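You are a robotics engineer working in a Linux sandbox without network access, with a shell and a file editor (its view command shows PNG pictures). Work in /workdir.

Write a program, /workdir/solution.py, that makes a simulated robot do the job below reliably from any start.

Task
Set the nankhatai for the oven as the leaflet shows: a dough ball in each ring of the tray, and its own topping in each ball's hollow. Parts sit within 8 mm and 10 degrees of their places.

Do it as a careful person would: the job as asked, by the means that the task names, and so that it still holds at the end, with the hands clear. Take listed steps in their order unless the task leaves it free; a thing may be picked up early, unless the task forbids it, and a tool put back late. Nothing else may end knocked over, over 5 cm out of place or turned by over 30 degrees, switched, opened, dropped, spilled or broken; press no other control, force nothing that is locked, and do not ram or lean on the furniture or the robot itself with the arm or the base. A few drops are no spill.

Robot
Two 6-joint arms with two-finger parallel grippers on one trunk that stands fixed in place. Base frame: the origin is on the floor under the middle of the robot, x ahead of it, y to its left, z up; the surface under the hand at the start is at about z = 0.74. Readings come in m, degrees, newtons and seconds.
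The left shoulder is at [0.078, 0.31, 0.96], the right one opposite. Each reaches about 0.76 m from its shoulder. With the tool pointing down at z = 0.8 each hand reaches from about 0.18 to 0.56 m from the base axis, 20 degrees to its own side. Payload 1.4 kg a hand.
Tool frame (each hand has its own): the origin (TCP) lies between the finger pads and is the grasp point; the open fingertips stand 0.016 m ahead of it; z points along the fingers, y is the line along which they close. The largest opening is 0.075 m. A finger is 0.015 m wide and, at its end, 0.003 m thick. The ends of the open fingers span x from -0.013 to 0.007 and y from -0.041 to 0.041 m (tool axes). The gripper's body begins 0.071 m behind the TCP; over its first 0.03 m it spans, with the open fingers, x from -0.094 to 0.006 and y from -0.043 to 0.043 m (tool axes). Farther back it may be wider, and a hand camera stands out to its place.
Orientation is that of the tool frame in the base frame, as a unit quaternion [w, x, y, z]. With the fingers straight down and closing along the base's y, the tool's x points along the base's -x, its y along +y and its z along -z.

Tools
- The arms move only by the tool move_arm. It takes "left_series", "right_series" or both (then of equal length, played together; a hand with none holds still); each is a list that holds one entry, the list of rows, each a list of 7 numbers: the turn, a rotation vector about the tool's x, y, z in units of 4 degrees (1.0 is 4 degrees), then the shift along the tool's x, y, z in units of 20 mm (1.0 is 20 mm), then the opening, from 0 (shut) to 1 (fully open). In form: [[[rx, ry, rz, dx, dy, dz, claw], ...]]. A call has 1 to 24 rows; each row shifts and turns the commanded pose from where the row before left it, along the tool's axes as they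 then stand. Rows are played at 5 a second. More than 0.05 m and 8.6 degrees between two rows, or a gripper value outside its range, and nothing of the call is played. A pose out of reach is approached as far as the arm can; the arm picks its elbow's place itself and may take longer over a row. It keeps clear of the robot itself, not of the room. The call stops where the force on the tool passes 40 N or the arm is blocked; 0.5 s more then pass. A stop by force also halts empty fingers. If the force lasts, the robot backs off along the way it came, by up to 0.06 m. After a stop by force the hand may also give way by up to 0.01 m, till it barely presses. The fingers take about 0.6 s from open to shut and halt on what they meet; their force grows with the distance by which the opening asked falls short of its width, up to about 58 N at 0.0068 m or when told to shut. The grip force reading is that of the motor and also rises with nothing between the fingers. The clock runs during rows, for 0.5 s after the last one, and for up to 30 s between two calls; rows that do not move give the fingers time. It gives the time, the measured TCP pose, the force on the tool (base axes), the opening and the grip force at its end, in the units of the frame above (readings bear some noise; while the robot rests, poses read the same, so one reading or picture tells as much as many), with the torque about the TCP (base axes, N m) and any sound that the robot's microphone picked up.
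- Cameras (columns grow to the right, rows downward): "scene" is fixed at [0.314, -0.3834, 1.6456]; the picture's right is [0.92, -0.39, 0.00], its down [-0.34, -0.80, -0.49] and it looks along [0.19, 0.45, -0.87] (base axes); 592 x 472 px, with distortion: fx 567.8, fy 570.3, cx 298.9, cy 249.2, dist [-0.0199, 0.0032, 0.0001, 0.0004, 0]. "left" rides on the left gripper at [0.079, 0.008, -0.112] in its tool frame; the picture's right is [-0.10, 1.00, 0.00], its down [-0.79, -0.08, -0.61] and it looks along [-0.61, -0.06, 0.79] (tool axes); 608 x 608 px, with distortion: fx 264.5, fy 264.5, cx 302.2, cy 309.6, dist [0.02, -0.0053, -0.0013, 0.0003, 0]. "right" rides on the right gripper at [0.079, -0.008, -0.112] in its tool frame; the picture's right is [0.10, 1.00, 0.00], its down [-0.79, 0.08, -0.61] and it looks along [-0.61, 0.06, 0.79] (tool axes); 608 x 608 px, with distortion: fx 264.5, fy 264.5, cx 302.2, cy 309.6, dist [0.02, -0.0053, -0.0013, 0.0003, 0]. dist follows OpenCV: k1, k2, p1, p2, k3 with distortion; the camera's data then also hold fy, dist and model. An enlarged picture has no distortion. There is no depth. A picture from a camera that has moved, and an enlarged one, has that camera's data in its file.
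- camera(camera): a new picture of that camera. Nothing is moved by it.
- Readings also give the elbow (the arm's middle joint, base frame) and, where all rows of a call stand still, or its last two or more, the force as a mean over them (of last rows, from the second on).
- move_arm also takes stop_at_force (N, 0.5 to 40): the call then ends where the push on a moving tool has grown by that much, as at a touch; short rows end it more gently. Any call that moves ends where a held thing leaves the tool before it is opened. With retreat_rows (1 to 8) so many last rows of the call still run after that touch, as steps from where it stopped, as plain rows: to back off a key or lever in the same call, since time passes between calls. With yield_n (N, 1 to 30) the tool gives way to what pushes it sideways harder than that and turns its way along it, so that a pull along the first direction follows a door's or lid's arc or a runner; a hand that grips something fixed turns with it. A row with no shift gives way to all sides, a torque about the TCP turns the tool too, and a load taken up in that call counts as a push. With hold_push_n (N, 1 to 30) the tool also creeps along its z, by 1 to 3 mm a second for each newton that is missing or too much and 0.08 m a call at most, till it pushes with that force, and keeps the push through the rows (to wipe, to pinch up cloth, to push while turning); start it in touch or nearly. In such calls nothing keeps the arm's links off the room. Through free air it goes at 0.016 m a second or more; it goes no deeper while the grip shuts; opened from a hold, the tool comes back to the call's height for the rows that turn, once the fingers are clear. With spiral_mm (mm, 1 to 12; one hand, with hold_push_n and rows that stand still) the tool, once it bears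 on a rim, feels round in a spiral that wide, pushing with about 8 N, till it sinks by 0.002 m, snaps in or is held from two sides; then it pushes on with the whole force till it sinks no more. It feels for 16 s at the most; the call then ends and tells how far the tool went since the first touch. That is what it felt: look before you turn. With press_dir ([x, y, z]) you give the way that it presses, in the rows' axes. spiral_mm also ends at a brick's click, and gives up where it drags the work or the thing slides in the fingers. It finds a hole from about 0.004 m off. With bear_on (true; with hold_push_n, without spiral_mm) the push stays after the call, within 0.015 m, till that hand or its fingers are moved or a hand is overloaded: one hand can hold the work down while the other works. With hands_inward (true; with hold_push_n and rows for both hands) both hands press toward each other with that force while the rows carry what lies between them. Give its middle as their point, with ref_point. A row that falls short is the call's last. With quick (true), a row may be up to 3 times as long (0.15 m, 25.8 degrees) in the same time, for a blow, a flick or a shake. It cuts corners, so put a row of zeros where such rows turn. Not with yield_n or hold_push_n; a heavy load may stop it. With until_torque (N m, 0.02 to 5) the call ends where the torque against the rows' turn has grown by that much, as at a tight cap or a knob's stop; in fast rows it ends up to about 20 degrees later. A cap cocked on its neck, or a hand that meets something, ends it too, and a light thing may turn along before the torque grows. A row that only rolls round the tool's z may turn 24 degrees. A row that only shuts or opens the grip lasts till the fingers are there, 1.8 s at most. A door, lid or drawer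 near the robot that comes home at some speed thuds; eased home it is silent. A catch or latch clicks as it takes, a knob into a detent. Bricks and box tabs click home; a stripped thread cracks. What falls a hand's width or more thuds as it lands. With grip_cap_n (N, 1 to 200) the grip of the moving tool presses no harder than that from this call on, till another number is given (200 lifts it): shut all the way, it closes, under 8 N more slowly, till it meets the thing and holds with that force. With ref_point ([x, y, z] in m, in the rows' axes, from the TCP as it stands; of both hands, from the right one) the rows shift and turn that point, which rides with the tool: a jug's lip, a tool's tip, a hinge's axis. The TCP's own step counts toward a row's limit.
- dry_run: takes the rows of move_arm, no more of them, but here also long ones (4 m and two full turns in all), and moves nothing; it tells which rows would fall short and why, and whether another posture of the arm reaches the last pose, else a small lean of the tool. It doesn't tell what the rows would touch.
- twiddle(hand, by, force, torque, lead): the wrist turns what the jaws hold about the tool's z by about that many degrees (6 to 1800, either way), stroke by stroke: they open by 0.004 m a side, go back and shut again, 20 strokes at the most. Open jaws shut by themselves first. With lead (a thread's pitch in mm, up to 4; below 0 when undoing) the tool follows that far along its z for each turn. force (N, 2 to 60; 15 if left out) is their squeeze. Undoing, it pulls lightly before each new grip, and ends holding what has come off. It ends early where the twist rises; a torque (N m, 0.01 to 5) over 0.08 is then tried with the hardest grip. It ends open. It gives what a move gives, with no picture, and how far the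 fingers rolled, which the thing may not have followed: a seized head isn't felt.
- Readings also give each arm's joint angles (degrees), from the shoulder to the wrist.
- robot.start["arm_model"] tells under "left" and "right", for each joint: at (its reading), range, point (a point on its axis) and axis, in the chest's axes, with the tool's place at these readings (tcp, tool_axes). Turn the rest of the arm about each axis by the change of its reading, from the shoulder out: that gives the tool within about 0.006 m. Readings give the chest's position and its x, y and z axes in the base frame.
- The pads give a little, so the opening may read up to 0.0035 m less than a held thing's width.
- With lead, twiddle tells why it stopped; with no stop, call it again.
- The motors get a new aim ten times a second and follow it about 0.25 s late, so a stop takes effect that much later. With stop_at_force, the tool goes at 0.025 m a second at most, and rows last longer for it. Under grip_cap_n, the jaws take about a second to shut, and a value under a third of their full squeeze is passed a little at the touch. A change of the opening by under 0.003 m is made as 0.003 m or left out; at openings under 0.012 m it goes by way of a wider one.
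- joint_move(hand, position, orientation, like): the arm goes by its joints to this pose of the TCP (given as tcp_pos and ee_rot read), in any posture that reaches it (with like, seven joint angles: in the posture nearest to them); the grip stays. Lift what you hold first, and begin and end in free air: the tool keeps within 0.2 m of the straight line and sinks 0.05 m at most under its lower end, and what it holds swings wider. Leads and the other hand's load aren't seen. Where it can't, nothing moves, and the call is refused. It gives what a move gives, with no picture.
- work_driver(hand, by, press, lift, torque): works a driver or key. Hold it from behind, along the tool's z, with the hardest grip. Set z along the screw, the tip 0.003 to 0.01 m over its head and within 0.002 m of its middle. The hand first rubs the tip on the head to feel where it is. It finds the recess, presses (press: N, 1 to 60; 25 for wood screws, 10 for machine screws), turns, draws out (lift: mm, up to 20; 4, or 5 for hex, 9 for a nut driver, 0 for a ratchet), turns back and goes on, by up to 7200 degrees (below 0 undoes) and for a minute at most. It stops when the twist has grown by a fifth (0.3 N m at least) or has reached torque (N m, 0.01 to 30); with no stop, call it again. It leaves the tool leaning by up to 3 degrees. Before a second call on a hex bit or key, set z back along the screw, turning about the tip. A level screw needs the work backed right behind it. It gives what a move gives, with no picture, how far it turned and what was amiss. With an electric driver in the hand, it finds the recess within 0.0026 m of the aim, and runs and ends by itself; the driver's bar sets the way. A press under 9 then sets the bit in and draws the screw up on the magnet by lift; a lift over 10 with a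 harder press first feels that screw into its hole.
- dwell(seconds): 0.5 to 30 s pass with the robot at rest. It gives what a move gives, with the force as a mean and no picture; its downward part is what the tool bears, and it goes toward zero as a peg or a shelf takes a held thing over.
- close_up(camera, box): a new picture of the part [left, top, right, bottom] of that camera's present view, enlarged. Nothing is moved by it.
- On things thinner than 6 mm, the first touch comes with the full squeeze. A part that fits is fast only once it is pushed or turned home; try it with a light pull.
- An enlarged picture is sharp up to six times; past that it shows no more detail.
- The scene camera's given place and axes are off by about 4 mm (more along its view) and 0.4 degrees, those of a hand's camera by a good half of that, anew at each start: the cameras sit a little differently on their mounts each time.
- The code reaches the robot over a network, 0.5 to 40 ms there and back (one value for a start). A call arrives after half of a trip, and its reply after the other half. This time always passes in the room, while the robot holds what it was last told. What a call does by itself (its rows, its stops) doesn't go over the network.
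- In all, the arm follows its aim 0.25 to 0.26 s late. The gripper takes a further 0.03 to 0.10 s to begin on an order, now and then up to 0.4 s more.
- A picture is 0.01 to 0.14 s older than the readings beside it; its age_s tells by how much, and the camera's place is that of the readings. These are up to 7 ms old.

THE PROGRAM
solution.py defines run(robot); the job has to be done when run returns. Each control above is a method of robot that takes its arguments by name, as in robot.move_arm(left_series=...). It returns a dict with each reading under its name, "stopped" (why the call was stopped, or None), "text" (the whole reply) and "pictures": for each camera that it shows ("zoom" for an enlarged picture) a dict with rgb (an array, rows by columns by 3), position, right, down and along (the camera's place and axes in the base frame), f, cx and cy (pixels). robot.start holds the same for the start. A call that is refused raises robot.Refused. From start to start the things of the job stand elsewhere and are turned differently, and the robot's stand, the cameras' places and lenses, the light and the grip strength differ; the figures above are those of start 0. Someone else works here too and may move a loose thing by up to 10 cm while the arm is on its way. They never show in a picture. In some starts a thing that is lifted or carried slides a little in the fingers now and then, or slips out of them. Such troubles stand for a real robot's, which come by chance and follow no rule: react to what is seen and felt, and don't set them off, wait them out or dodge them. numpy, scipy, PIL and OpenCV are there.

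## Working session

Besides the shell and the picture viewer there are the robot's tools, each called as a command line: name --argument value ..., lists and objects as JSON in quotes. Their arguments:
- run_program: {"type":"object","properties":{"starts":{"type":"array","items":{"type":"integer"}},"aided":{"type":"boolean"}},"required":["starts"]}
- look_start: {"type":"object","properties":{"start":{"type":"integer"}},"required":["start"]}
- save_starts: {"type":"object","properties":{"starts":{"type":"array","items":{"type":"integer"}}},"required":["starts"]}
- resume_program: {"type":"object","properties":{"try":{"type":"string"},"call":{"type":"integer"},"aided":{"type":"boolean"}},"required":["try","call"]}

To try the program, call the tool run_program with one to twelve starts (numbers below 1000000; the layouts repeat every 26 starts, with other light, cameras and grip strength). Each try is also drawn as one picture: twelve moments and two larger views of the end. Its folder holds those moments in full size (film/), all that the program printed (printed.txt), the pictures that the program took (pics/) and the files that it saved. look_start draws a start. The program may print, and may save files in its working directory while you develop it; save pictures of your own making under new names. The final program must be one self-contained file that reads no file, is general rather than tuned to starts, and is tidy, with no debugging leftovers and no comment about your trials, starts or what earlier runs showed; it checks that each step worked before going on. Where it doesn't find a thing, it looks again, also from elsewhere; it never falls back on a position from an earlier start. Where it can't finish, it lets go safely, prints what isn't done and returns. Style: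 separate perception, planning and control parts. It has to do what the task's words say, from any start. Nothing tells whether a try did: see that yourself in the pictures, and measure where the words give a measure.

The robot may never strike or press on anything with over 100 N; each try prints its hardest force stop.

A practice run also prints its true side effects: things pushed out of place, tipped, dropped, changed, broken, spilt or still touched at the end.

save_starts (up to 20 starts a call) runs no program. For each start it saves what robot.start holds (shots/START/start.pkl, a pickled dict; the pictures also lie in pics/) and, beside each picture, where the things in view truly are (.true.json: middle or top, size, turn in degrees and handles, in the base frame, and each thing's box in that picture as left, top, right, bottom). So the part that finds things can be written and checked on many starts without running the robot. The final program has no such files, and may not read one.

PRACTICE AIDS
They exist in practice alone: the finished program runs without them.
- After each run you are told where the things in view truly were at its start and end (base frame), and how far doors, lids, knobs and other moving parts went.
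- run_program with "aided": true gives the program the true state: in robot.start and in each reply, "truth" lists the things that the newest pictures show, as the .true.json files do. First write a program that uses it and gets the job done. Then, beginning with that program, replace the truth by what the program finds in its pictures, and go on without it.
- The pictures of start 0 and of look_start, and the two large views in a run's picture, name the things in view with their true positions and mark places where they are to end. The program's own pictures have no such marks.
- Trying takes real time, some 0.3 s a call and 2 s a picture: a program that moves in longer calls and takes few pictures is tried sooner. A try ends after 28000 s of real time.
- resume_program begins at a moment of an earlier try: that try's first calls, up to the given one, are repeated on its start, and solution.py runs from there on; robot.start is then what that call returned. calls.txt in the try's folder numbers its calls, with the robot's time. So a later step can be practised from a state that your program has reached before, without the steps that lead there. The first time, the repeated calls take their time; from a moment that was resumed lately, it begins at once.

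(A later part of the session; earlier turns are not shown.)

```bash
cd /workdir; cat src/f_plan2.py src/g_control.py
```

```text
# ---- Taking a part and setting it down ----------------------------------------------
# Choices are compared by their risk: a sum of penalties for everything that leaves little room for error.

TIP_CLEARANCE, DROP = 1.2 * MM, 0.8 * MM        # how far fingers and a part that is let go stay over what is below
RELEASE_GAP = 3.5 * MM      # by how much each finger opens to let go
PITCHES = (-46 * DEG, 51 * DEG)
MOST_TWIST = 60 * DEG
STEP_RISK = 0.25            # of every further move


@dataclass
class Grasps:
    """Ways to pinch one part; indexing gives some of them, or one."""

    holds: np.ndarray       # the tool's pose in the part's frame
    widths: np.ndarray
    openings: np.ndarray    # with which the fingers come down
    risks: np.ndarray

    def __getitem__(self, index):
        return Grasps(self.holds[index], self.widths[index], self.openings[index], self.risks[index])

    def __len__(self):
        return len(self.risks)


@dataclass
class Move:
    """One arm takes a part with a grasp and lets it go over a setting, the pose in which it meets its support."""

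    side: str
    grasp: Grasps
    setting: np.ndarray
    release: np.ndarray     # the tool's pose
    risk: float
    ring: int = None        # if the setting is the part's final place


def pad_depth(points):
    """How far points of the tool's frame lie inside the outline of the fingers."""
    hull = cv2.convexHull((FINGER_OUTLINE / MM).astype(np.float32))[:, 0] * MM
    inward = unit(np.roll(hull, -1, 0) - hull)[:, ::-1] * [-1, 1]
    return (points[:, [0, 2]] @ inward.T - (hull * inward).sum(1)).min(1)


def reach_risk(model, poses):
    """Infinite out of reach; high where the stretched arm lands less surely, or the camera gets a flat view."""
    margin, elbow = model.reach_margin(poses), model.backward(poses)[..., 2]
    risk = (0.4 * np.exp((LEAST_ELBOW - elbow) / (12 * DEG)) + 0.1 * np.exp(-abs(margin) / (3 * DEG))
            + np.where(poses[..., 2, 0] < 0, 0.2, 0.1) * poses[..., 2, 0] ** 2)
    return np.where(margin > 0, risk, np.inf)


def room_risk(poses, fingers, terrain):
    """Infinite where the hand would touch something, and high where it comes close."""
    body, crowding = terrain.clearance(poses, HAND_BODY, 12 * MM), -terrain.clearance(poses, fingers, 4 * MM)
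    risk = 0.2 * np.exp(-np.maximum(body, 0) / (4 * MM)) + 0.15 * np.clip(crowding / (5 * MM), 0, 1)
    return np.where((body > 2 * MM) & in_workspace(poses), risk, np.inf)


def propose_grasps(shape, pose, others, rng, count=8000):
    """Ways to pinch a part that lies at a pose on the terrain `others`, whichever arm may reach them."""
    axes, slacks = map(np.array, zip(*shape.grip_axes))
    choice, off = rng.integers(len(axes), size=count), rng.normal(0, 0.5, (count, 3)) * rng.random((count, 1)) ** 2
    lines = (pose[:3, :3] @ spin(off * slacks[choice, None]) @ axes[choice, :, None])[..., 0] * rng.choice([-1, 1], (count, 1))
    choice, off, lines = (each[abs(lines[:, 2]) < 0.75] for each in (choice, off, lines))
    count = len(choice)
    rotations = hand_rotation(bearing(lines) - np.pi / 2, rng.uniform(*PITCHES, count), np.arcsin(lines[:, 2]))

    reach = axes @ shape.corners.T
    ends = [np.exp((side * reach - (side * reach).max(1, keepdims=True)) / (0.2 * MM)) for side in (-1, 1)]
    middles = apply(pose, sum(end @ shape.corners / end.sum(1, keepdims=True) for end in ends) / 2)[choice]
    pads = np.column_stack([rng.uniform(-4, 3, count), np.zeros(count), rng.uniform(9, 12, count)]) * MM
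    tools = frame(rotations, middles - (rotations @ pads[..., None])[..., 0])
    widths, gaps = np.ptp(reach, axis=1)[choice], rng.choice([3, 4.5, 6, 6, 9], count) * MM

    whole = Terrain(others.heights)
    whole.add(apply(pose, shape.skin))
    open_fingers, closing = finger_points(widths + 2 * gaps), finger_points(widths + gaps, widths)
    room = np.minimum(whole.clearance(tools, open_fingers, 1.5 * MM), others.clearance(tools, closing, MM))
    tools = shifted(tools, np.maximum(TIP_CLEARANCE - room, 0)[:, None] * UP)
    depth = pad_depth(apply(inverse(tools), middles[:, None])[:, 0])
    lengthwise = (axes[choice, 0] == 1) & (not shape.is_round)
    risks = (0.3 * length(off) ** 2 + 0.5 * lines[:, 2] ** 2 + 0.4 * np.exp(-gaps / (3 * MM)) + 0.15 * lengthwise
             + 0.5 * np.exp(-np.maximum(depth, -5 * MM) / (1.5 * MM)) + room_risk(tools, open_fingers, others))
    return Grasps(inverse(pose) @ tools, widths, widths + 2 * gaps, risks)[risks < 2]


def within_reach(model, grasps, pose, most=900):
    """Those grasps that an arm reaches when the part lies at this pose."""
    risks = grasps.risks + reach_risk(model, pose @ grasps.holds)
    return replace(grasps, risks=risks)[np.nonzero(risks < 2)[0][:most]]


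def rate_releases(model, shape, terrain, grasps, settings, extra, most=4000):
    """For pairs of grasp and setting: the tool's poses for letting go, and the risks of taking and letting go."""
    tools = settings @ grasps.holds
    risks = grasps.risks + extra + reach_risk(model, tools) + 0.3 * tools[:, 2, 1] ** 2
    risks[tools[:, 2, 2] > -np.cos(55 * DEG)] = np.inf
    order = np.argsort(risks)
    risks[order[most:]] = np.inf
    best = order[:most][np.isfinite(risks[order[:most]])]
    fingers = finger_points(grasps.widths[best], grasps.widths[best] + 2 * RELEASE_GAP)
    lift = np.maximum(TIP_CLEARANCE - terrain.clearance(tools[best], fingers, MM),
                      DROP - terrain.clearance(settings[best], shape.dots))
    tools[best] = shifted(tools[best], lift[:, None] * UP)
    risks[best] += np.where(lift < 7.5 * MM, 0.2 * (lift / (4 * MM)) ** 2, np.inf) + room_risk(tools[best], fingers, terrain)
    return tools, risks


def best_move(model, shape, terrain, grasps, settings, extra):
    """The least risky of some pairs of grasp and setting, or None."""
    tools, risks = rate_releases(model, shape, terrain, grasps, settings, extra)
    if not np.isfinite(risks).any():
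        return None
    best = risks.argmin()
    return Move(model.side, grasps[best], settings[best], tools[best], risks[best])


def least_risky(moves):
    return min((move for move in moves if move), key=lambda move: move.risk, default=None)


def variants(setting, spins, leans, rng):
    """A setting under several turns about the vertical and with slight leans, and what those leans add to the risk."""
    lean = rng.normal(0, 4 * DEG, (leans, len(spins), 3)) * [1, 1, 0] * (np.arange(leans) > 0)[:, None, None]
    rotations = (spin(lean) @ turn(2, spins) @ setting[:3, :3]).reshape(-1, 3, 3)
    return frame(rotations, setting[:3, 3]), 0.1 * (length(lean).ravel() / (5 * DEG)) ** 2


def place_variants(shape, place, rng):
    return variants(place, *((np.arange(24) * np.pi / 12, 2) if shape.is_round else (np.zeros(1), 12)), rng)


def pairs(grasps, settings, extra):
    """Every grasp with every setting."""
    first, second = combinations(np.arange(len(grasps)), np.arange(len(settings)))
    return grasps[first], settings[second], extra[second]


def plan_placing(model, shape, grasps, places, terrain, rng):
    """The best move straight to one of the final places, or None."""
    moves = []
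    for ring, place in places.items():
        move = best_move(model, shape, terrain, *pairs(grasps, *place_variants(shape, place, rng)))
        if move:
            move.ring = ring
            moves.append(move)
    return least_risky(moves)


def onward_risks(models, shape, settings, places, terrain, rng):
    """For upright settings on open ground: the least risk with which some arm takes the part on to a final place."""
    risks = np.full(len(settings), 3.0)
    flat = Terrain(TABLE_Z)
    upright = frame(position=[0.4, 0.0, TABLE_Z + shape.height / 2])
    grasps = propose_grasps(shape, upright, flat, rng, 2000)
    for model in models:
        best = np.full(len(grasps), np.inf)
        for place in places.values():
            finals = (place[None], np.zeros(1)) if shape.is_round else place_variants(shape, place, rng)
            rated = rate_releases(model, shape, terrain, *pairs(grasps, *finals))[1]
            best = np.minimum(best, rated.reshape(len(grasps), -1).min(1))
        chosen = np.argsort(best + 0.2 * rng.random(len(best)))[:120]
        risks = np.minimum(risks, (best[chosen] + reach_risk(model, settings[:, None] @ grasps.holds[chosen])).min(1))
    return risks


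def plan_relay(model, shape, grasps, settings, onward, terrain, rng):
    """The best move to one of some upright settings, each with the risk of going on from there; or None."""
    chosen = grasps[np.argsort(grasps.risks + 0.3 * rng.random(len(grasps)))[:250]]
    return best_move(model, shape, terrain, *pairs(chosen, settings, onward + STEP_RISK))


@cache
def resting_tilts(shape):
    """Directions in a part's frame, and the tilt at which it is likely to rest when let go with each pointing up."""
    count = 2500
    ups = turn(2, 2.39996 * np.arange(count)) @ turn(1, np.arccos(np.linspace(1, -1, count))) @ UP
    nearest = cKDTree(ups).query(ups, 19)[1]
    heights = -(ups @ (shape.corners - shape.centre_of_mass).T).min(1)
    lower = nearest[np.arange(count), heights[nearest[:, :7]].argmin(1)]
    for _ in range(6):
        lower = lower[lower]
    return ups, np.arccos(ups[lower, 2])[nearest].mean(1)


def plan_righting(model, shape, grasps, spots, terrain, rng, count=30000):
    """The move to a free spot after which a part lies as nearly upright as one grasp allows, or None."""
    if not len(grasps) or not len(spots):
        return None
    held, spots = grasps[rng.integers(len(grasps), size=count)], spots[rng.integers(len(spots), size=count)]
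    yaws = rng.uniform(-np.pi, np.pi, count)
    rotations = hand_rotation(yaws, rng.uniform(*PITCHES, count), rng.normal(0, 10 * DEG, count)) @ inverse(held.holds)[:, :3, :3]
    settings = frame(rotations, spots - (rotations[:, 2] @ shape.corners.T).min(1)[:, None] * UP)
    ups, tilts = resting_tilts(shape)
    left = 0.8 * tilts[cKDTree(ups).query(rotations[:, 2])[1]] + 0.2 * tilt(settings)
    # A part that is not upright yet should lie where the hand can take it again at either end of its swing.
    swings = hand_rotation(yaws[:, None], np.array(PITCHES) * 0.9)
    stuck = (model.reach_margin(frame(swings, spots[:, None] - swings @ FINGERTIP)) < 0).any(1) & (left > 25 * DEG)
    return best_move(model, shape, terrain, held, settings, left / (30 * DEG) + 0.4 * stuck + 2 * STEP_RISK + 1)


def plan_move(models, world, part, places, rng):
    """The next move for a part: to one of its places, or else to a spot from which it gets there better. Or None."""
    shape, terrain, spots = part.shape, world.terrain(part), world.free_spots(part)
    proposed = propose_grasps(shape, part.pose, terrain, rng)
    options = [(model, within_reach(model, proposed, part.pose)) for model in models]
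    options = [(model, grasps) for model, grasps in options if len(grasps)]
    move = least_risky(plan_placing(model, shape, grasps, places, terrain, rng) for model, grasps in options)
    if not len(spots) or (move and move.risk < 2.5 * STEP_RISK):
        return move
    near = spots[np.argsort(length(spots - part.centre) + 0.3 * rng.random(len(spots)))[:14]]
    settings = frame(turn(2, np.arange(24)[:, None] * np.pi / 12), near + shape.height / 2 * UP).reshape(-1, 4, 4)
    onward = onward_risks(models, shape, settings, places, terrain, rng) if places else np.zeros(len(settings))
    move = least_risky([move] + [plan_relay(model, shape, grasps, settings, onward, terrain, rng) for model, grasps in options])
    if move and tilt(part.pose) < 15 * DEG:
        return move
    return least_risky([move] + [plan_righting(model, shape, grasps, spots, terrain, rng) for model, grasps in options])


def plan_twist(models, world, ball, nut, angle, rng):
    """The move that turns a ball where it lies, with a nut on it, by as much of an angle as an arm can. Or None."""
    terrain, shares = world.terrain(ball, nut), np.array([1, 0.75, 0.5, 0.3])
    proposed = propose_grasps(BALL, ball.pose, terrain, rng)
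    settings = frame(turn(2, np.clip(angle, -MOST_TWIST, MOST_TWIST) * shares) @ ball.pose[:3, :3], ball.centre)
    return least_risky(best_move(model, BALL, terrain, *pairs(within_reach(model, proposed, ball.pose), settings, 1 - shares))
                       for model in models)


def wanted_twist(tray, ball, nut):
    """The turn of its ball that sets a nut right, or else lays it across the row, where the hand takes it best."""
    off = bearing(tray[:3, 0]) - bearing(nut.pose[:3, 0])
    if ROWS[ball.kind] == ROWS[nut.kind] and tilt(nut.pose) < 6 * DEG and length((nut.centre - ball.centre)[:2]) < 5 * MM:
        return wrap(off)
    across = wrap(off + np.pi / 2, np.pi)
    return across if abs(across) > 20 * DEG else 0.0


def adapt_move(model, world, part, move, rng):
    """A move adapted to the latest grasp and table; to a free spot if its aim no longer works. Or None."""
    shape, terrain, held = part.shape, world.terrain(), move.grasp[None]
    if move.ring is None:
        aim, spins = move.setting, DEG * np.arange(-6, 7, 3)
    else:
        aim, spins = world.open_places(part.kind).get(move.ring), np.zeros(1)
        if aim is not None and shape.is_round:
            aim, spins = frame(turn(2, bearing(move.setting[:3, 0])), aim[:3, 3]), DEG * np.arange(-180, 180, 5)
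    if aim is not None:
        settings, extra = variants(aim, spins, 30, rng)
        adapted = best_move(model, shape, terrain, *pairs(held, settings, extra + 0.2 * np.tile(abs(spins), 30)))
        if adapted:
            return replace(adapted, ring=move.ring)
    return plan_righting(model, shape, held, world.free_spots(), terrain, rng)


def hover_over(pose, terrain, points):
    """The pose raised so far that the hand can travel from or to it."""
    return shifted(pose, max(TRAVEL_CLEARANCE - terrain.clearance(pose, points, 15 * MM), 8 * MM) * UP)


# ======================================================================================
# Control
# ======================================================================================

ROW_TURN, ROW_SHIFT, MOST_ROWS = 4 * DEG, 20 * MM, 24
JOINT_FRICTION = DEG * np.array([0.2, 0.7, 0.35, 0.25, 0.28, 0.22])     # by how much a sliding joint trails its aim
LAST_STRETCH = DEG * np.array([0, 1.5, -1.6, 0.95, 0, 0])       # a short way down on which no lifting joint sticks
SLIP = "left the tool"      # in the reason for a stop when a held thing seems to slip; on soft things it may be untrue


class Arm:
    """Moves one arm so that its fingers really get where they are sent, and works its camera."""

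    def __init__(self, robot, side):
        self.robot, self.side = robot, side
        self.model = ArmModel(side)
        self.play = np.zeros(6)             # which side of its gear play each joint lies on
        self.way = np.zeros(6)              # which way each joint was last driven
        self.droop = np.zeros(6)            # reading less aim, apart from friction
        self.claw = 1.0
        self.load = NO_LOAD
        self.cast = None
        self.joints = None
        self._lens = Picture(robot.start["pictures"][side])
        self._read(robot.start)
        self.aim = self.joints

    @property
    def pose(self):
        return self.model.tool_pose(self.joints, self.play)

    @property
    def camera_pose(self):
        return self.model.camera_pose(self.joints, self.play)

    def picture(self):
        return Picture(self.robot.camera(camera=self.side)["pictures"][self.side], self.camera_pose, self.cast)

    def view(self):
        return TableView(self.picture(), self.model.mount, self.opening, self.load)

    def outline(self, kind, centre):
        """The outline of a part that shows near this place in an enlarged picture, or None."""
        self._lens.pose = self.camera_pose
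        pixels = self._lens.project(centre + (SHAPES[kind].radius + 10 * MM) * np.vstack([np.eye(3), -np.eye(3)]))
        middle, size = self._lens.project(centre), self._lens.rgb.shape[0]
        half = np.clip(abs(pixels - middle).max(), size / 12, size / 2)
        middle = np.clip(middle, half, size - half)
        reply = self.robot.close_up(camera=self.side, box=[int(edge) for edge in np.r_[middle - half, middle + half]])
        return trace_outline(Picture(reply["pictures"]["zoom"], self.camera_pose, self.cast), kind, centre)

    def set_opening(self, opening):
        """Sets the fingers in one stroke. They go by whole millimetres and make up for any rest with a hard squeeze,
        so they are asked for what they will read when they bear lightly on something."""
        steps = round((opening - self.opening) / MM)
        self.claw = float(np.clip((self.opening + (steps + 0.25) * MM) / OPEN, 0, 1))
        for _ in range(3):
            self._send([self.aim])
            if abs(self.opening - opening) < 3 * MM:
                break

    def travel(self, goal, terrain, opening=None):
        """Goes to a pose over everything on the table, and changes the opening on the way. Whether it got there."""
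        points = hand_points(self.opening, self.load)
        if opening is not None:
            self.claw = float(min(opening / OPEN, 1))
            points = np.vstack([points, finger_points(opening)])
        return self._follow(lambda detour: plan_travel(self.model, self.pose, goal, terrain, points, detour))

    def rise(self, terrain):
        """Goes straight up until the hand is free to travel."""
        goal = hover_over(self.pose, terrain, hand_points(self.opening, self.load))
        return self._follow(lambda _: plan_glide(self.model, self.pose, goal, self.play), still=0)

    def settle(self, goal, sideways, above, below):
        """Brings the fingertips down to a pose, again and again until they are within slowly widening bounds."""
        target = apply(goal, FINGERTIP)
        for slack in np.linspace(1, 2, 8):
            joints = self.model.joints_for(goal, self.play)
            if abs(joints[0] - self.joints[0]) < 0.3 * DEG:     # the wrist makes small steps sideways better
                joints[0] = self.joints[0]
            tips = apply(self.model.tool_pose(joints + 1e-4 * np.eye(6) * [0, 1, 1, 1, 1, 0], self.play), FINGERTIP)
            slopes = (tips - tips[0]).T / 1e-4
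            steer = np.linalg.pinv(slopes, 0.01)
            joints = joints + steer @ (target - tips[0])
            stretch = LAST_STRETCH - steer @ (slopes @ LAST_STRETCH + 6 * MM * UP)
            path = plan_glide(self.model, self.pose, self.model.tool_pose(joints - stretch, self.play), self.play)
            stop = self._drive([*path[:-1], joints - stretch, joints - stretch, joints - stretch / 2, joints])
            if stop and (len(self.load) or SLIP not in stop):
                return False
            miss = (apply(self.pose, FINGERTIP) - target) / slack
            if length(miss[:2]) < sideways and -below < miss[2] < above:
                return True
        return False

    def _follow(self, plan, still=2):
        """Drives along a planned way in free air; plans again after a slip, and once with a detour after another stop."""
        detour = False
        for _ in range(12):
            stop = self._drive(plan(detour), still)
            if not stop:
                return True
            if SLIP not in stop:
                print(f"the {self.side} arm was stopped: {stop}")
                if detour:
                    break
                detour = True
        return False

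    def _drive(self, path, still=2):
        """Drives the joint readings along a path, aiming ahead of each by its friction. Gives the reason for a stop."""
        before, aim, aims = self.joints, self.aim, []
        driven = np.zeros(6, bool)
        for joints in path:
            moving = abs(joints - before) > 0.06 * DEG
            self.way = np.where(moving, np.sign(joints - before), self.way)
            aim = np.where(moving, joints - self.droop + JOINT_FRICTION * self.way, aim)
            before, driven = np.where(moving, joints, before), driven | moving
            aims.append(aim)
        stop = self._send(aims + [aim] * still)
        if still and not stop:
            self.droop = self.droop + 0.35 * driven * (self.joints - before)
        return stop

    def _send(self, aims):
        """Plays the rows that take the commanded pose through those of these joint aims. Gives the reason for a stop."""
        rows, poses = [], [self.model.forward(self.aim)]
        for goal in self.model.forward(np.array(aims)):
            extent = difference(poses[-1], goal)
            parts = int(max(length(extent[:3]) / 0.045, length(extent[3:]) / (8 * DEG))) + 1
            for _ in range(parts):
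                shift, twist = (extent / parts).reshape(2, 3) @ poses[-1][:3, :3]
                rows.append([*map(float, twist / ROW_TURN), *map(float, shift / ROW_SHIFT), self.claw])
                poses.append(nudged(poses[-1], extent / parts))
        for first in range(0, len(rows), MOST_ROWS):
            series = rows[first:first + MOST_ROWS]
            reply = self.robot.move_arm(**{self.side + "_series": [series]})
            self._read(reply)
            if reply["stopped"]:
                self.aim = self.joints
                return reply["stopped"]
            if abs(self.model.backward(poses[first + len(series)]) + self.droop - self.joints).max() > 4 * DEG:
                self.aim = self.joints - self.droop + JOINT_FRICTION * self.way
                return "it fell short of its aim"
        self.aim = aims[-1]
        return None

    def _read(self, reply):
        """Takes in a reply; the tool's pose refines the coarsely rounded joint angles."""
        joints = DEG * np.array(reply[self.side + "_joint angles"], float)[[0, 1, 3, 4, 5, 6]]
        w, *xyz = reply[self.side + "_ee_rot"]
        read = frame(Rotation.from_quat([*xyz, w]).as_matrix(), reply[self.side + "_tcp_pos"])
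        pose, weights = self.model.forward(joints), np.array([5, 5, 5, 0.8, 0.8, 0.8])
        slopes = (difference(pose, self.model.forward(joints + 1e-4 * np.eye(6))) * weights).T / 1e-4
        joints = joints + np.linalg.solve(slopes.T @ slopes + np.eye(6), slopes.T @ (difference(pose, read) * weights))
        if self.joints is not None:
            self.play = np.clip(self.play + (joints - self.joints) / GEAR_PLAY, -1, 1)
        self.joints, self.opening, self.grip_force = joints, reply[self.side + "_grip_width"], reply[self.side + "_grip_force"]
```

```bash
cd /workdir; cat src/h_job.py
```

```text
# ======================================================================================
# The job
# ======================================================================================

RESTS = {"left": frame(hand_rotation(35 * DEG, 0), [0.25, 0.45, 0.88]),
         "right": frame(hand_rotation(-5 * DEG, 0), [0.28, -0.32, 0.88])}
CALIBRATION_VIEWS = 10
CLEAR_LEAD = 10         # of a fit that leaves no doubt about how a part lies
# What a part's pose in the fingers may be off by, along and about the tool's axes.
JUST_TAKEN = (MM * np.array([0.3, 1.5, 0.3]), DEG * np.array([2, 1, 2]))
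UNCHANGED = (0.2 * MM, 0.3 * DEG)
SLID = (MM * np.array([4, 0.3, 4]), DEG * np.array([1, 20, 1]))


class Unfinished(Exception):
    """The job cannot go on."""


class TrayMoved(Exception):
    """The tray is no longer where it was measured."""


class Scout:
    """Moves the cameras about to find out where things are. One arm is out at a time; the other rests."""

    def __init__(self, robot):
        self.robot = robot
        self.rng = np.random.default_rng(0)
        self.arms = {side: Arm(robot, side) for side in RESTS}
        self.out = set(RESTS)
        self.unknown_terrain = Terrain(CLUTTER_Z + 5 * MM)
        self.world = None

    def terrain(self):
        return self.world.terrain() if self.world else self.unknown_terrain

    def park(self, keep=None):
        for side in sorted(self.out - {keep}):
            if self.arms[side].travel(RESTS[side], self.terrain(), OPEN):
                self.out.discard(side)

    def arm(self, side):
        self.park(keep=side)
        self.out.add(side)
        return self.arms[side]

    def arm_near(self, point):
        return self.arm(min(self.arms, key=lambda side: length(point - self.arms[side].model.foot) - 0.08 * (side in self.out)))

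    def look_over(self, arm, centre, radius, terrain):
        """Takes the camera to where it looks down on a patch of the table, if there is such a place."""
        loaded = len(arm.load) > 0
        pose = plan_overview(arm.model, arm.joints, centre, radius, terrain, self.rng, arm.opening if loaded else OPEN, arm.load)
        if pose is not None:
            arm.travel(pose, terrain, None if loaded else OPEN)

    def locate_tray(self):
        """The tray's pose, from the scene camera or from a hand; the hands see it better once they are calibrated."""
        for side in ("left", "right", "left", "right", None) if self.world else (None, None, "left", "right"):
            if side:
                middle = self.world.tray[:3, 3] if self.world else np.array([0.52, 0.13, LINER_Z])
                self.look_over(self.arm(side), middle, 0.22, self.unknown_terrain)
                picture = self.arms[side].picture()
            else:
                self.park()
                picture = Picture(self.robot.camera(camera="scene")["pictures"]["scene"])
            tray = find_tray(picture)
            if tray is not None:
                return tray
        raise Unfinished("the tray was not found")

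    def calibrate(self, arm, tray):
        """Measures the errors of an arm's readings, and its camera's colour cast, on the rings of the tray."""
        model, tints = arm.model, []
        for _ in range(2 * CALIBRATION_VIEWS):
            pose = plan_calibration_view(model, arm.joints, tray, self.unknown_terrain, self.rng)
            if pose is None:
                continue
            arm.travel(pose, self.unknown_terrain, OPEN)
            picture = arm.picture()
            sighting = sight_camera(picture, tray)
            if sighting:
                model.learn(arm.joints, arm.play, *sighting)
                picture.pose, centres = sighting[0], apply(tray, RINGS)
                seen = in_sight(model.mount, apply(inverse(arm.pose), centres))
                tints += list(tint(picture.sample(centres[None])[0, seen]))
            if len(model.sightings) == CALIBRATION_VIEWS:
                arm.cast = np.median(tints, 0)
                return
        raise Unfinished(f"the {arm.side} camera did not see the tray's rings")

    def prepare(self):
        """Calibrates both arms on a tray that stays where it is meanwhile, and surveys the table."""
        tray = self.locate_tray()
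        for _ in range(3):
            for side in self.arms:
                self.arms[side].model = ArmModel(side)
                self.calibrate(self.arm(side), tray)
            before, tray = tray, self.locate_tray()
            if is_same_tray(tray, before):
                return self.survey(before)
        raise Unfinished("the tray does not stay in its place")

    def survey(self, tray, wide=False):
        """Looks over the tray and the boards beside it, or over all the table in reach, and maps what is there."""
        across = np.arange(0.66, -0.45, -0.13) if wide else tray[1, 3] + np.array([0.37, 0.21, 0.0, -0.2, -0.34])
        ahead = np.array([0.3, 0.45, 0.6]) + self.rng.uniform(-0.03, 0.03) if wide else np.array([0.4, 0.61])
        views = []
        for number, y in enumerate(across):
            for x in ahead[::(-1) ** number]:
                centre = np.array([x, y, BOARD_Z])
                arm = self.arm_near(centre)
                self.look_over(arm, centre, 0.12, self.unknown_terrain)
                views.append(arm.view())
        world = self.world or World()
        world.arrange(tray, *map_table(views, tray))
        world.mirages.clear()
        world.observe(*views)
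        self.world = world

    def glance(self, arm):
        """Takes in what a camera sees from where it is."""
        view = arm.view()
        tray = find_tray(view.picture, self.world.tray, 2.5)
        if tray is not None and not is_same_tray(tray, self.world.tray):
            raise TrayMoved
        self.world.observe(view)

    def follow_tray(self):
        """Measures the tray anew. If it has moved, so may everything on it and next to it."""
        tray = self.locate_tray()
        if not is_same_tray(tray, self.world.tray):
            self.world.parts.clear()
            self.survey(tray)

    def look_closely(self, arm, part, earlier=()):
        """Takes the camera to where it sees a part well, from another side than the earlier ones. Whether it did."""
        pose = plan_close_look(arm.model, arm.joints, part, earlier, self.world, self.rng)
        return pose is not None and arm.travel(pose, self.terrain(), OPEN)

    def inspect(self, part):
        """Measures a part from close by and from several sides. One that is not there is forgotten."""
        arm, outlines, ways, fit = self.arm_near(part.centre), [], [], None
        part.exact = False
        for _ in range(5):
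            if not self.look_closely(arm, part, ways):
                continue
            ways.append(unit(arm.camera_pose[:3, 3] - part.centre))
            outline = arm.outline(part.kind, part.centre)
            if len(ways) == 1 or outline is None:
                self.glance(arm)
                if part not in self.world.parts:
                    return
            if outline is None:
                continue
            outlines.append(outline)
            if len(outlines) > 1:
                trial = fit_part(part.shape, outlines[-3:], part.pose)
                if trial.matches:
                    fit, eye = trial, outline.eye
                    if fit.lead > CLEAR_LEAD:
                        break
        if fit:
            self.world.record(part, fit.pose, eye)
        else:
            self.world.parts.remove(part)
            self.world.mirages.append(part)

    def remeasure(self, arm, part):
        """Where a measured part shows from the camera's present place; None if it is not as it was."""
        outline = arm.outline(part.kind, part.centre)
        pose = outline and refit_part(part.shape, outline, part.pose, pose_doubt(1.5 * MM, 1.5 * DEG))
        if pose is None or length(pose[:3, 3] - part.centre) > 3.5 * MM or lies_differently(part.shape, pose, part.pose) > 6 * DEG:
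            return None
        return frame(part.pose[:3, :3], pose[:3, 3])

    def review(self):
        """Looks once more at every part on the tray, and measures anew whatever has changed."""
        for ring in range(len(RINGS)):
            centre = apply(self.world.tray, RINGS[ring])
            parts = [part for part in self.world.parts if length((part.centre - centre)[:2]) < RING_RADIUS]
            if parts:
                arm = self.arm_near(centre)
                self.look_closely(arm, max(parts, key=lambda part: part.centre[2]))
                self.glance(arm)
                for part in [part for part in parts if not part.exact or self.remeasure(arm, part) is None]:
                    if part in self.world.parts:
                        self.inspect(part)


class Transfer:
    """Carries out one move of a part, and checks each stage of it."""

    def __init__(self, scout, part, move):
        self.scout, self.world, self.part, self.move = scout, scout.world, part, move
        self.arm = scout.arm(move.side)
        self.source = None      # while the fingers are shut on the part: the tool's pose at which it was taken

    def run(self):
        """Whether the part was taken and set down. In any case the hand ends empty and clear of the table."""
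        try:
            return self.take() and self.deliver()
        finally:
            self.back_out()

    def take(self):
        """Shuts the fingers on the part, if that is still as it was measured."""
        arm, part, grasp, terrain = self.arm, self.part, self.move.grasp, self.world.terrain()
        hover = hover_over(part.pose @ grasp.holds, terrain, hand_points(grasp.openings))
        seen = self.scout.remeasure(arm, part) if arm.travel(hover, terrain, grasp.openings) else None
        part.exact = False
        bound = (1.5 if part.shape is BALL else 0.8) * MM
        if seen is None or not arm.settle(seen @ grasp.holds, max(bound, MM), bound, 1.2 * MM):
            return False
        arm.set_opening(grasp.widths - part.shape.squeeze - 0.2 * MM * min(self.world.slips[part.kind], 2))
        if not part.shape.is_round and arm.grip_force < 0.5:
            arm.set_opening(grasp.openings)
            return False
        self.source = arm.pose
        self.world.parts.remove(part)
        line = self.source[:3, 1]
        self.hold(shifted(seen, line * (line @ (self.source[:3, 3] - seen[:3, 3]))))
        self.measure_hold(JUST_TAKEN)
        return True

    def hold(self, pose):
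        self.move = replace(self.move, grasp=replace(self.move.grasp, holds=inverse(pose) @ self.arm.pose))
        self.arm.load = apply(inverse(self.move.grasp.holds), self.part.shape.dots)

    def held_pose(self):
        return self.arm.pose @ inverse(self.move.grasp.holds)

    def measure_hold(self, spreads=UNCHANGED):
        """Whether the part is in the fingers. Measures how it sits there: nearly as expected, or else slid."""
        arm, shape, expected = self.arm, self.part.shape, self.held_pose()
        outline = arm.outline(self.part.kind, expected[:3, 3])
        if outline and shape is CHERRY:     # between the fingers its rim is too faint to be measured
            return outline.offset(expected[:3, 3]) < 6 * MM
        for trial in (spreads, SLID) if outline else ():
            pose = refit_part(shape, outline, expected, pose_doubt(*trial, arm.pose[:3, :3]))
            if pose is not None:
                self.hold(pose)
                return True
        return arm.grip_force > 1.5

    def deliver(self):
        """Carries the part to its setting, sees that both are as expected, and lets go."""
        arm, world = self.arm, self.world
        for _ in range(4):
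            arm.rise(world.terrain())
            self.scout.look_over(arm, self.move.setting[:3, 3], 0.06, world.terrain())
            if not self.check():
                return False
            terrain = world.terrain()
            arm.travel(hover_over(self.move.release, terrain, hand_points(arm.opening, arm.load)), terrain)
            if not self.check():
                return False
            off = difference(arm.pose, self.move.release)
            if length(off[:2]) < 15 * MM and length(off[3:]) < 15 * DEG and self.set_down():
                return True
        return False

    def check(self):
        """Looks at the table and the fingers and adapts the move to both. Whether it can go on."""
        self.scout.glance(self.arm)
        move = self.measure_hold() and adapt_move(self.arm.model, self.world, self.part, self.move, self.scout.rng)
        self.move = move or self.move
        return bool(move)

    def set_down(self):
        """Lowers the part the last of the way and lets go, if it gets to its setting."""
        sideways = 3 * MM if self.move.ring is None else 1.5 * MM if self.part.shape is BALL else MM
        arrived = self.arm.settle(self.move.release, sideways, 1.2 * MM, DROP)
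        if arrived:
            self.let_go(self.held_pose())
        return arrived

    def let_go(self, pose):
        """Opens the fingers; the part is expected at this pose."""
        self.part.pose = pose
        self.world.parts.append(self.part)
        self.source, self.arm.load = None, NO_LOAD
        self.arm.set_opening(max(self.arm.opening, self.move.grasp.widths) + 2 * RELEASE_GAP)

    def back_out(self):
        """Puts a part that is still held back where it was, and lifts the open hand."""
        arm, terrain = self.arm, self.world.terrain()
        if self.source is not None:
            arm.rise(terrain)
            if self.measure_hold():
                arm.travel(hover_over(self.source, terrain, hand_points(arm.opening, arm.load)), terrain)
                arm.settle(shifted(self.source, DROP * UP), 1.5 * MM, 1.2 * MM, DROP)
            else:
                self.world.slips[self.part.kind] += 1
            self.let_go(self.part.pose)
        arm.rise(self.world.terrain())


class Twist(Transfer):
    """Turns a ball just clear of the liner, so that the nut on it stays put."""

    def deliver(self):
        self.move.release = shifted(self.move.setting @ self.move.grasp.holds, DROP * UP)
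        return any(self.set_down() for _ in range(3))


class Job:
    def __init__(self, robot):
        self.scout = Scout(robot)

    @property
    def world(self):
        return self.scout.world

    def run(self):
        """Goes through the leaflet's steps and looks at the result, until nothing is missing or nothing more can be done."""
        self.scout.prepare()
        for _ in range(4):
            for _ in range(8):
                try:
                    for kind in ROWS:
                        self.fill_row(kind)
                    self.scout.review()
                    break
                except TrayMoved:
                    self.scout.follow_tray()
            if not self.missing():
                return

    def missing(self):
        """How many parts of each kind are not in their places."""
        placed = Counter(part.kind for part in self.world.parts if self.world.ring_of(part) is not None) if self.world else Counter()
        return Counter(dict.fromkeys(ROWS, 3)) - placed

    def fill_row(self, kind):
        """Does one step of the leaflet."""
        world, searches = self.world, 0
        for part in world.parts:
            part.tries = 0
        for _ in range(60):
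            places = world.open_places(kind)
            loose = [part for part in world.parts if part.kind == kind and part.tries < 9 and world.ring_of(part) is None]
            if not places or (not loose and searches == 2):
                return
            if not loose:
                self.scout.survey(world.tray, wide=searches > 0)
                searches += 1
                continue
            part = min(loose, key=lambda part: (part.tries // 5, not part.exact, -min(part.score, 0.9), part.centre[0]))
            if part.exact:
                self.advance(part, places)
            else:
                self.scout.inspect(part)

    def advance(self, part, places):
        """Takes a part one move nearer to one of these places, or clears the way for that."""
        world, part.tries = self.world, part.tries + 1
        blockers = {ring: world.crowding(part, place[:3, 3], 4 * MM) for ring, place in places.items()}
        free = {ring: place for ring, place in places.items() if not blockers[ring]}
        if not free:
            return self.clear_away(blockers[min(blockers)][0])
        move, ball = self.plan(plan_move, part, free), world.carrier(part)
        if ball and not part.shape.is_round and (move is None or move.ring is None or move.grasp.risks > 0.6):
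            angle = wanted_twist(world.tray, ball, part)
            twist = self.plan(plan_twist, ball, part, angle) if angle else None
            if twist:
                return self.twist(ball, part, twist)
        if move:
            return self.transfer(part, move)
        neighbours = world.crowding(part, part.centre, 40 * MM)
        return self.clear_away(neighbours[part.tries // 3 % len(neighbours)]) if neighbours else self.scout.inspect(part)

    def plan(self, planner, *arguments):
        return planner([arm.model for arm in self.scout.arms.values()], self.world, *arguments, self.scout.rng)

    def transfer(self, part, move):
        Transfer(self.scout, part, move).run()
        if part in self.world.parts:
            self.scout.inspect(part)

    def twist(self, ball, nut, move):
        nut.exact = False
        Twist(self.scout, ball, move).run()
        for part in (ball, nut):
            if part in self.world.parts:
                self.scout.inspect(part)

    def clear_away(self, part):
        """Sets a part that is in the way down on a free spot, once it has been seen from close by."""
        move = self.plan(plan_move, part, {}) if part.exact else None
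        if move:
            self.transfer(part, move)
        else:
            self.scout.inspect(part)


def run(robot):
    job = Job(robot)
    try:
        job.run()
    except (Unfinished, robot.Refused) as reason:
        print(f"stopped early: {reason}")
    job.scout.park()
    missing = ", ".join(f"{count} {kind}" for kind, count in job.missing().items())
    print(f"not in place: {missing}" if missing else "all parts are in place")
```

```bash
cd /workdir; cat dev/trace.py; cat dev/runlog.py; cat dev/t_hold.py; cat dev/t_surv.py; cat dev/show.sh dev/brief.sh; cat /tmp/ed.py; ls runs 2>/dev/null | tail -20; ls
```

```text
# ---- development tracing (never part of the final file)
import pickle, time, traceback
np.set_printoptions(precision=1, suppress=True, linewidth=220, floatmode='fixed', sign=' ')
LOG = dict(outl=[], views=[], cal={}, snaps=[])
CAP = [3600]
class Tap:
    def __init__(s, robot): s.r = robot; s.start = robot.start; s.Refused = robot.Refused; s.last = robot.start; s.n = 0; s.truth = []; s.pic = None; s.clock = 0; s.k = 0; s.t0 = time.time()
    def __getattr__(s, n):
        def f(**k):
            if time.time() - s.t0 > CAP[0]: raise TimeoutError('dev cap')
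            s.last = getattr(s.r, n)(**k); s.n += 1; s.clock = s.last.get('clock', s.clock)
            if n == 'move_arm': s.mv = s.last
            if n in ('camera', 'close_up'): s.truth = s.last.get('truth') or []; s.pic = list(s.last['pictures'].values())[0]; s.k += 1
            if s.last.get('stopped'): P('slip stop' if 'left the tool' in s.last['stopped'] else 'STOPPED ' + s.last['stopped'][:120])
            for line in s.last.get('text', '').split('\n'):
                if 'sound' in line.lower() or 'thud' in line.lower(): P('SOUND', line)
            return s.last
        return f
TAP = None
OUT = open('trace.txt', 'w')
def P(*a): print(f'[{TAP.n} {TAP.clock:.0f}s]', *a, flush=True, file=OUT)
def desc(T): return 'y%.0f p%.0f r%.0f' % (wrap(bearing(T[:3, 1]) - np.pi / 2) / DEG, np.arctan2(-T[2, 0], -T[2, 2]) / DEG, np.arcsin(T[2, 1]) / DEG)
def pdesc(T): return '%s t%.0f yaw%.0f' % (T[:3, 3] * 1000, tilt(T) / DEG, bearing(T[:3, 0]) / DEG)
OFF = [np.eye(4)]
def vs_truth(kind, pose):
    m = [t for t in TAP.truth if kind in t['name']]
    if not m: return ''
    pose = OFF[0] @ pose
    t = min(m, key=lambda t: length(pose[:3, 3] - t['centre']))
    return '| err %s true t%d dyaw %.0f' % ((pose[:3, 3] - t['centre']) * 1000, t['tilt'], 0 if SHAPES[kind].is_round else wrap(bearing(pose[:3, 0]) - t['yaw'] * DEG) / DEG)
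def hook(owner, name):
    old = getattr(owner, name) if isinstance(owner, type) else owner[name]
    def deco(f):
        def new(*a, **k): return f(old, *a, **k)
        if isinstance(owner, type): setattr(owner, name, staticmethod(new) if isinstance(owner.__dict__[name], staticmethod) else new)
        else: owner[name] = new
    return deco
G = globals()
def meta(p): return {k: v for k, v in p.items() if k != 'rgb'}
def dump(): pickle.dump(LOG, open('log.pkl', 'wb'))
@hook(Scout, 'locate_tray')
def _(old, s):
    T = old(s); tt = [t for t in TAP.truth if 'tray' in t['name']]
    if tt: OFF[0] = tray_pose(*tt[0]['centre'][:2], tt[0]['yaw'] * DEG) @ inverse(T)
    P('tray', pdesc(T)); LOG['off'] = OFF[0]; return T
@hook(ArmModel, 'learn')
def _(old, m, joints, play, camera, cov):
    tip = inverse(m.mount)[:3, 3]; m.errs = getattr(m, 'errs', []) + [length(apply(m.camera_pose(joints, play), tip) - apply(camera, tip)) * 1000]
    old(m, joints, play, camera, cov)
@hook(Scout, 'calibrate')
def _(old, s, arm, tray):
    old(s, arm, tray); P('calibrated', arm.side, np.array(arm.model.errs), 'cast', arm.cast * 100)
    LOG['cal'][arm.side] = dict(err=arm.model._errors, cast=arm.cast, sight=arm.model.sightings)
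@hook(Scout, 'survey')
def _(old, s, tray, wide=False):
    old(s, tray, wide); w = s.world
    P('survey', wide, [np.round(b[1] * 1000).tolist() for b in w.boards], ' '.join('%s(%.0f,%.0f)%.2f' % (p.kind[:4], *p.centre[:2] * 1000, p.score) for p in w.parts))
    LOG['table'] = (w.tray, w.boards, np.packbits(w.clutter))
@hook(Arm, 'view')
def _(old, a):
    v = old(a); LOG['views'].append(dict(n=TAP.n, k=TAP.k, side=a.side, pose=v.picture.pose, opening=a.opening, load=a.load, meta=meta(TAP.pic))); return v
@hook(World, 'observe')
def _(old, w, *views):
    before = list(w.parts); old(w, *views)
    d = lambda p: '%s(%.0f,%.0f,%.0f)%.2f' % (p.kind[:4], *p.centre * 1000, p.score)
    gone, new = [d(p) for p in before if p not in w.parts], [d(p) for p in w.parts if p not in before]
    if before and (gone or new): P('  observe: gone', gone, 'new', new)
@hook(Arm, 'outline')
def _(old, arm, kind, centre):
    o = old(arm, kind, centre)
    LOG['outl'].append(dict(n=TAP.n, k=TAP.k, side=arm.side, kind=kind, guess=centre.copy(), pose=arm.camera_pose, tool=arm.pose, opening=arm.opening, held=len(arm.load) > 0, meta=meta(TAP.pic), truth=TAP.truth, ok=o is not None))
    if o is None: P('   no outline', kind, centre * 1000)
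    return o
FITS = []
@hook(G, 'fit_part')
def _(old, shape, outlines, guess):
    f = old(shape, outlines, guess); FITS.append('%s%.0f' % ('' if f.matches else 'BAD', min(f.lead, 99)))
    LOG['outl'][-1].setdefault('fits', []).append(dict(guess=guess, pose=f.pose, matches=f.matches, count=len(outlines))); return f
@hook(G, 'refit_part')
def _(old, shape, outline, guess, doubt):
    T = old(shape, outline, guess, doubt); FITS.append('BAD' if T is None else 'ok')
    LOG['outl'][-1].setdefault('fits', []).append(dict(guess=guess, doubt=doubt, pose=guess if T is None else T, matches=T is not None, count=1)); return T
def fits():
    s = ','.join(FITS); FITS.clear(); return s
@hook(Scout, 'inspect')
def _(old, s, part):
    old(s, part)
    if part in s.world.parts:
        pl = s.world.places(part.kind); near = min(pl.values(), key=lambda T: length(T[:3, 3] - part.centre), default=None)
        extra = '' if near is None or length(near[:3, 3] - part.centre) > 0.02 else 'PLACE off %s turn %.1f ring %s' % ((part.centre - near[:3, 3]) * 1000, lies_differently(part.shape, part.pose, near) / DEG, s.world.ring_of(part))
        P('inspect', part.kind, pdesc(part.pose), fits(), vs_truth(part.kind, part.pose), extra)
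    else: P('inspect', part.kind, part.centre * 1000, 'MIRAGE' if part in s.world.mirages else 'GONE', fits(), vs_truth(part.kind, part.pose))
@hook(Scout, 'remeasure')
def _(old, s, arm, part):
    T = old(s, arm, part); P('  remeasure', part.kind, 'CHANGED' if T is None else (T[:3, 3] - part.centre) * 1000, fits(), vs_truth(part.kind, part.pose if T is None else T)); return T
@hook(G, 'plan_move')
def _(old, models, world, part, places, rng):
    LOG['snaps'].append(dict(n=TAP.n, part=world.parts.index(part), parts=[dict(vars(p)) for p in world.parts])); dump()
    t0 = time.process_time(); mv = old(models, world, part, places, rng)
    if mv is None: P('PLAN NONE', part.kind)
    else: P('PLAN', part.kind, mv.side, 'w%.1f gap%.1f' % (mv.grasp.widths * 1000, (mv.grasp.openings - mv.grasp.widths) * 500), desc(part.pose @ mv.grasp.holds), 'r%.2f' % mv.grasp.risks, '-> ring', mv.ring, pdesc(mv.setting), desc(mv.release), 'drop %.1f' % (1000 * (mv.release - mv.setting @ mv.grasp.holds)[2, 3]), 'risk %.2f' % mv.risk, '%.1fs' % (time.process_time() - t0))
    return mv
@hook(Arm, 'settle')
def _(old, a, goal, *b):
    n = TAP.n; ok = old(a, goal, *b)
    P('  settle', ok, 'calls', TAP.n - n, 'miss', (apply(a.pose, FINGERTIP) - apply(goal, FINGERTIP)) * 1000, 'rot', rotation_between(goal, a.pose) / DEG, 'elbow %.0f' % (a.joints[2] / DEG), 'F', TAP.mv[a.side + '_wrist_force']); return ok
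@hook(Arm, 'set_opening')
def _(old, a, w):
    n, c = TAP.n, TAP.clock; old(a, w); P('  opening %.1f -> %.1f' % (w * 1000, a.opening * 1000), 'calls', TAP.n - n, '%.1fs' % (TAP.clock - c), 'grip', TAP.mv[a.side + '_grip_force'])
@hook(Transfer, 'measure_hold')
def _(old, t, *spread):
    before = t.held_pose(); r = old(t, *spread); d = difference(before, t.held_pose())
    P('  hold' if r else '  hold LOST', d[:3] * 1000, d[3:] / DEG, fits(), 'w%.1f/%.1fN' % (t.arm.opening * 1000, TAP.mv[t.arm.side + '_grip_force']), 't%.0f' % (tilt(t.held_pose()) / DEG), vs_truth(t.part.kind, t.held_pose())); return r
@hook(G, 'adapt_move')
def _(old, model, world, part, move, rng):
    new = old(model, world, part, move, rng)
    if not new or new.ring != move.ring or length(new.setting[:3, 3] - move.setting[:3, 3]) > 0.01: P('  ADAPT', move.ring, '->', new and (new.ring, pdesc(new.setting)))
    return new
@hook(G, 'plan_twist')
def _(old, models, world, ball, nut, angle, rng):
    mv = old(models, world, ball, nut, angle, rng); P('TWIST %.0f' % (angle / DEG), mv and (mv.side, desc(ball.pose @ mv.grasp.holds), desc(mv.release), 'risk %.2f' % mv.risk)); return mv
@hook(Job, 'clear_away')
def _(old, j, part): P('CLEAR', part.kind, part.centre * 1000, part.exact); return old(j, part)
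@hook(Scout, 'review')
def _(old, s): P('REVIEW'); return old(s)
@hook(G, 'is_same_tray')
def _(old, a, b):
    ok = old(a, b); LOG.setdefault('trays', []).append((TAP.n, difference(b, a)))
    if not ok: P('TRAY MOVED', difference(b, a)[:2] * 1000, difference(b, a)[5] / DEG)
    return ok
@hook(Transfer, 'run')
def _(old, t):
    ok = old(t)
    if not ok: P('TRANSFER FAILED')
    return ok
_run = run
def run(robot):
    global TAP
    TAP = Tap(robot); t0 = time.time()
    try: _run(TAP)
    except TimeoutError: print('dev cap')
    except Exception: print(traceback.format_exc()[-900:])
    P('real %.0fs cpu %.0fs' % (time.time() - t0, time.process_time())); dump()
def load_log(run):
    L=pickle.load(open(f'../runs/{run}/log.pkl','rb'));L['run']=run;L['models']={}
    for h,c in L['cal'].items():
        m=ArmModel(h);m._set_errors(c['err']);L['models'][h]=m
    L['files']=sorted([f for f in glob.glob(f'../runs/{run}/pics/*.png') if '/000_' not in f],key=lambda f:int(f.split('/')[-1].split('_')[0]))
    ns=[int(l.split()[0]) for l in open(f'../runs/{run}/calls.txt') if l.split()[-1] in('camera','close_up')];L['k']={n:i for i,n in enumerate(ns)}
    return L
def log_pic(L,e):
    f=L['files'][L['k'][e['n']]];d=dict(e['meta']);d['rgb']=cv2.imread(f)[:,:,::-1].copy()
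    return Picture(d,e['pose'],L['cal'][e['side']]['cast'])
def log_view(L,e): return TableView(log_pic(L,e),L['models'][e['side']].mount,e['opening'],e['load'])
def stitched(V,W):
    im=np.zeros(TABLE.shape+(3,),np.float32);w=np.zeros(TABLE.shape)+1e-9
    for v in V:
        P=v.grid.points(BOARD_Z);k=v.shows(P)/length(P-v.eye)**8;im[v.window]+=v.picture.sample(P)*k[...,None];w[v.window]+=k
    im=(im/w[...,None]).astype(np.uint8).copy();P=TABLE.points(TABLE_Z)
    for b in W.boards+[(W.tray,TRAY_SIZE)]: im[abs(inside_plate(*b,P))<0.0006]=(0,255,255)
    im[W.clutter&~morph(W.clutter,'narrow',2*MM)]=(255,0,255)
    for p in W.parts: c=TABLE.cells(p.centre);cv2.circle(im,(int(c[1]),int(c[0])),24 if p.shape is BALL else 13,(255,255,255),1)
    for v in V: c=TABLE.cells(v.eye);cv2.circle(im,(int(c[1]),int(c[0])),5,(0,255,0),-1)
    return im[::-1,::-1]
exec(open('common.py').read());exec(open('runlog.py').read())
ims=[]
def draw(L,e,size=256):
    pic=log_pic(L,e);im=pic.rgb.astype(np.uint8).copy();o=trace_outline(pic,e['kind'],e['guess'])
    im=np.clip(im*1.3,0,255).astype(np.uint8)
    if o:
        for p in pic.project(apply(o.plane,np.column_stack([o.points,0*o.points[:,0]]))): cv2.circle(im,(int(p[0]),int(p[1])),2,(0,255,0),-1)
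    if e.get('fits'):
        P=pic.project(apply(e['fits'][-1]['pose'],SHAPES[e['kind']].corners));cv2.polylines(im,[cv2.convexHull(P.astype(np.int32))],True,(0,255,255),1)
    F=pic.project(apply(e['tool'],finger_points(e['opening']))).reshape(4,-1,2)
    for f in F[[0,2]]: cv2.polylines(im,[f.astype(np.int32)],False,(255,0,255),1)
    im=cv2.resize(im,(size,size),interpolation=cv2.INTER_AREA);cv2.putText(im,str(e['n']),(3,14),0,0.5,(255,255,255),1);return im
for a in sys.argv[1:]:
    run,ns=a.split(':');L=load_log(run)
    for n in ns.split(','): ims.append(draw(L,[e for e in L['outl'] if e['n']==int(n)][0],320))
while len(ims)%4: ims.append(0*ims[0])
save('a',np.vstack([np.hstack(ims[k:k+4]) for k in range(0,len(ims),4)]))
exec(open('common.py').read());exec(open('runlog.py').read())
ims=[]
for run in sys.argv[1:]:
    L=load_log(run);V=[log_view(L,e) for e in L['views'][:10]];W=World();tray=L['table'][0];W.arrange(tray,*map_table(V,tray));W.observe(*V)
    print(run,[np.round(b[1]*1000) for b in W.boards],len(W.parts),[f'{p.kind[:4]}{p.centre[:2]}{p.score:.2f}' for p in W.parts if p.score<0.9 and p.shape is not BALL]);print([v.eye for v in V])
    ims.append(cv2.resize(stitched(V,W),None,fx=0.66,fy=0.66,interpolation=cv2.INTER_AREA))
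while len(ims)%2: ims.append(0*ims[0])
save('a',np.vstack([np.hstack(ims[k:k+2]) for k in range(0,len(ims),2)]))
save('b',np.vstack([np.hstack([cv2.resize(v.picture.rgb,(360,360),interpolation=cv2.INTER_AREA) for v in V[k:k+5]]) for k in (0,5)]).astype(np.uint8))
#!/bin/bash
# show.sh RUN from to [width]
awk -v a=$2 -v b=$3 '{n=substr($1,2)+0} n>=a && n<=b' /workdir/runs/$1/trace.txt | sed 's/  */ /g; s/\[ /[/g; s/^\[\([0-9]*\) [0-9]*s\]/\1/' | cut -c1-${4:-150}
#!/bin/bash
# only the unusual lines of a trace, with the plan before them
grep -nE 'PLAN NONE|FAILED|STOPPED|SOUND|MIRAGE|GONE|CHANGED|ADAPT|BAD|no outline|settle False|survey|tray|ring None$|real|TWIST|CLEAR|TRAY|LOST|REVIEW|calls ([6-9]|[0-9][0-9])' /workdir/runs/$1/trace.txt | sed 's/  */ /g' | cut -c1-${2:-170}
def sub(path, old, new, count=1):
    s = open(path).read()
    assert s.count(old) >= 1, (path, old[:60])
    open(path, 'w').write(s.replace(old, new) if count == 0 else s.replace(old, new, count))
def between(path, first, last, new):
    s = open(path).read()
    i = s.index(first); j = len(s) if last is None else s.index(last, i)
    open(path, 'w').write(s[:i] + new + s[j:])
020_start43
020_start46
020_start48
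021_start1
021_start18
021_start2
021_start6
022_start6
023_start0
023_start1
023_start11
023_start18
023_start2
023_start3
023_start6
023_start7
024_start0
024_start18
024_start2
024_start6
__pycache__
build.sh
dev
mont.py
pics
runs
shots
solution.py
src
src_bak_021
src_bak_024
start0
stats.py
viz
```

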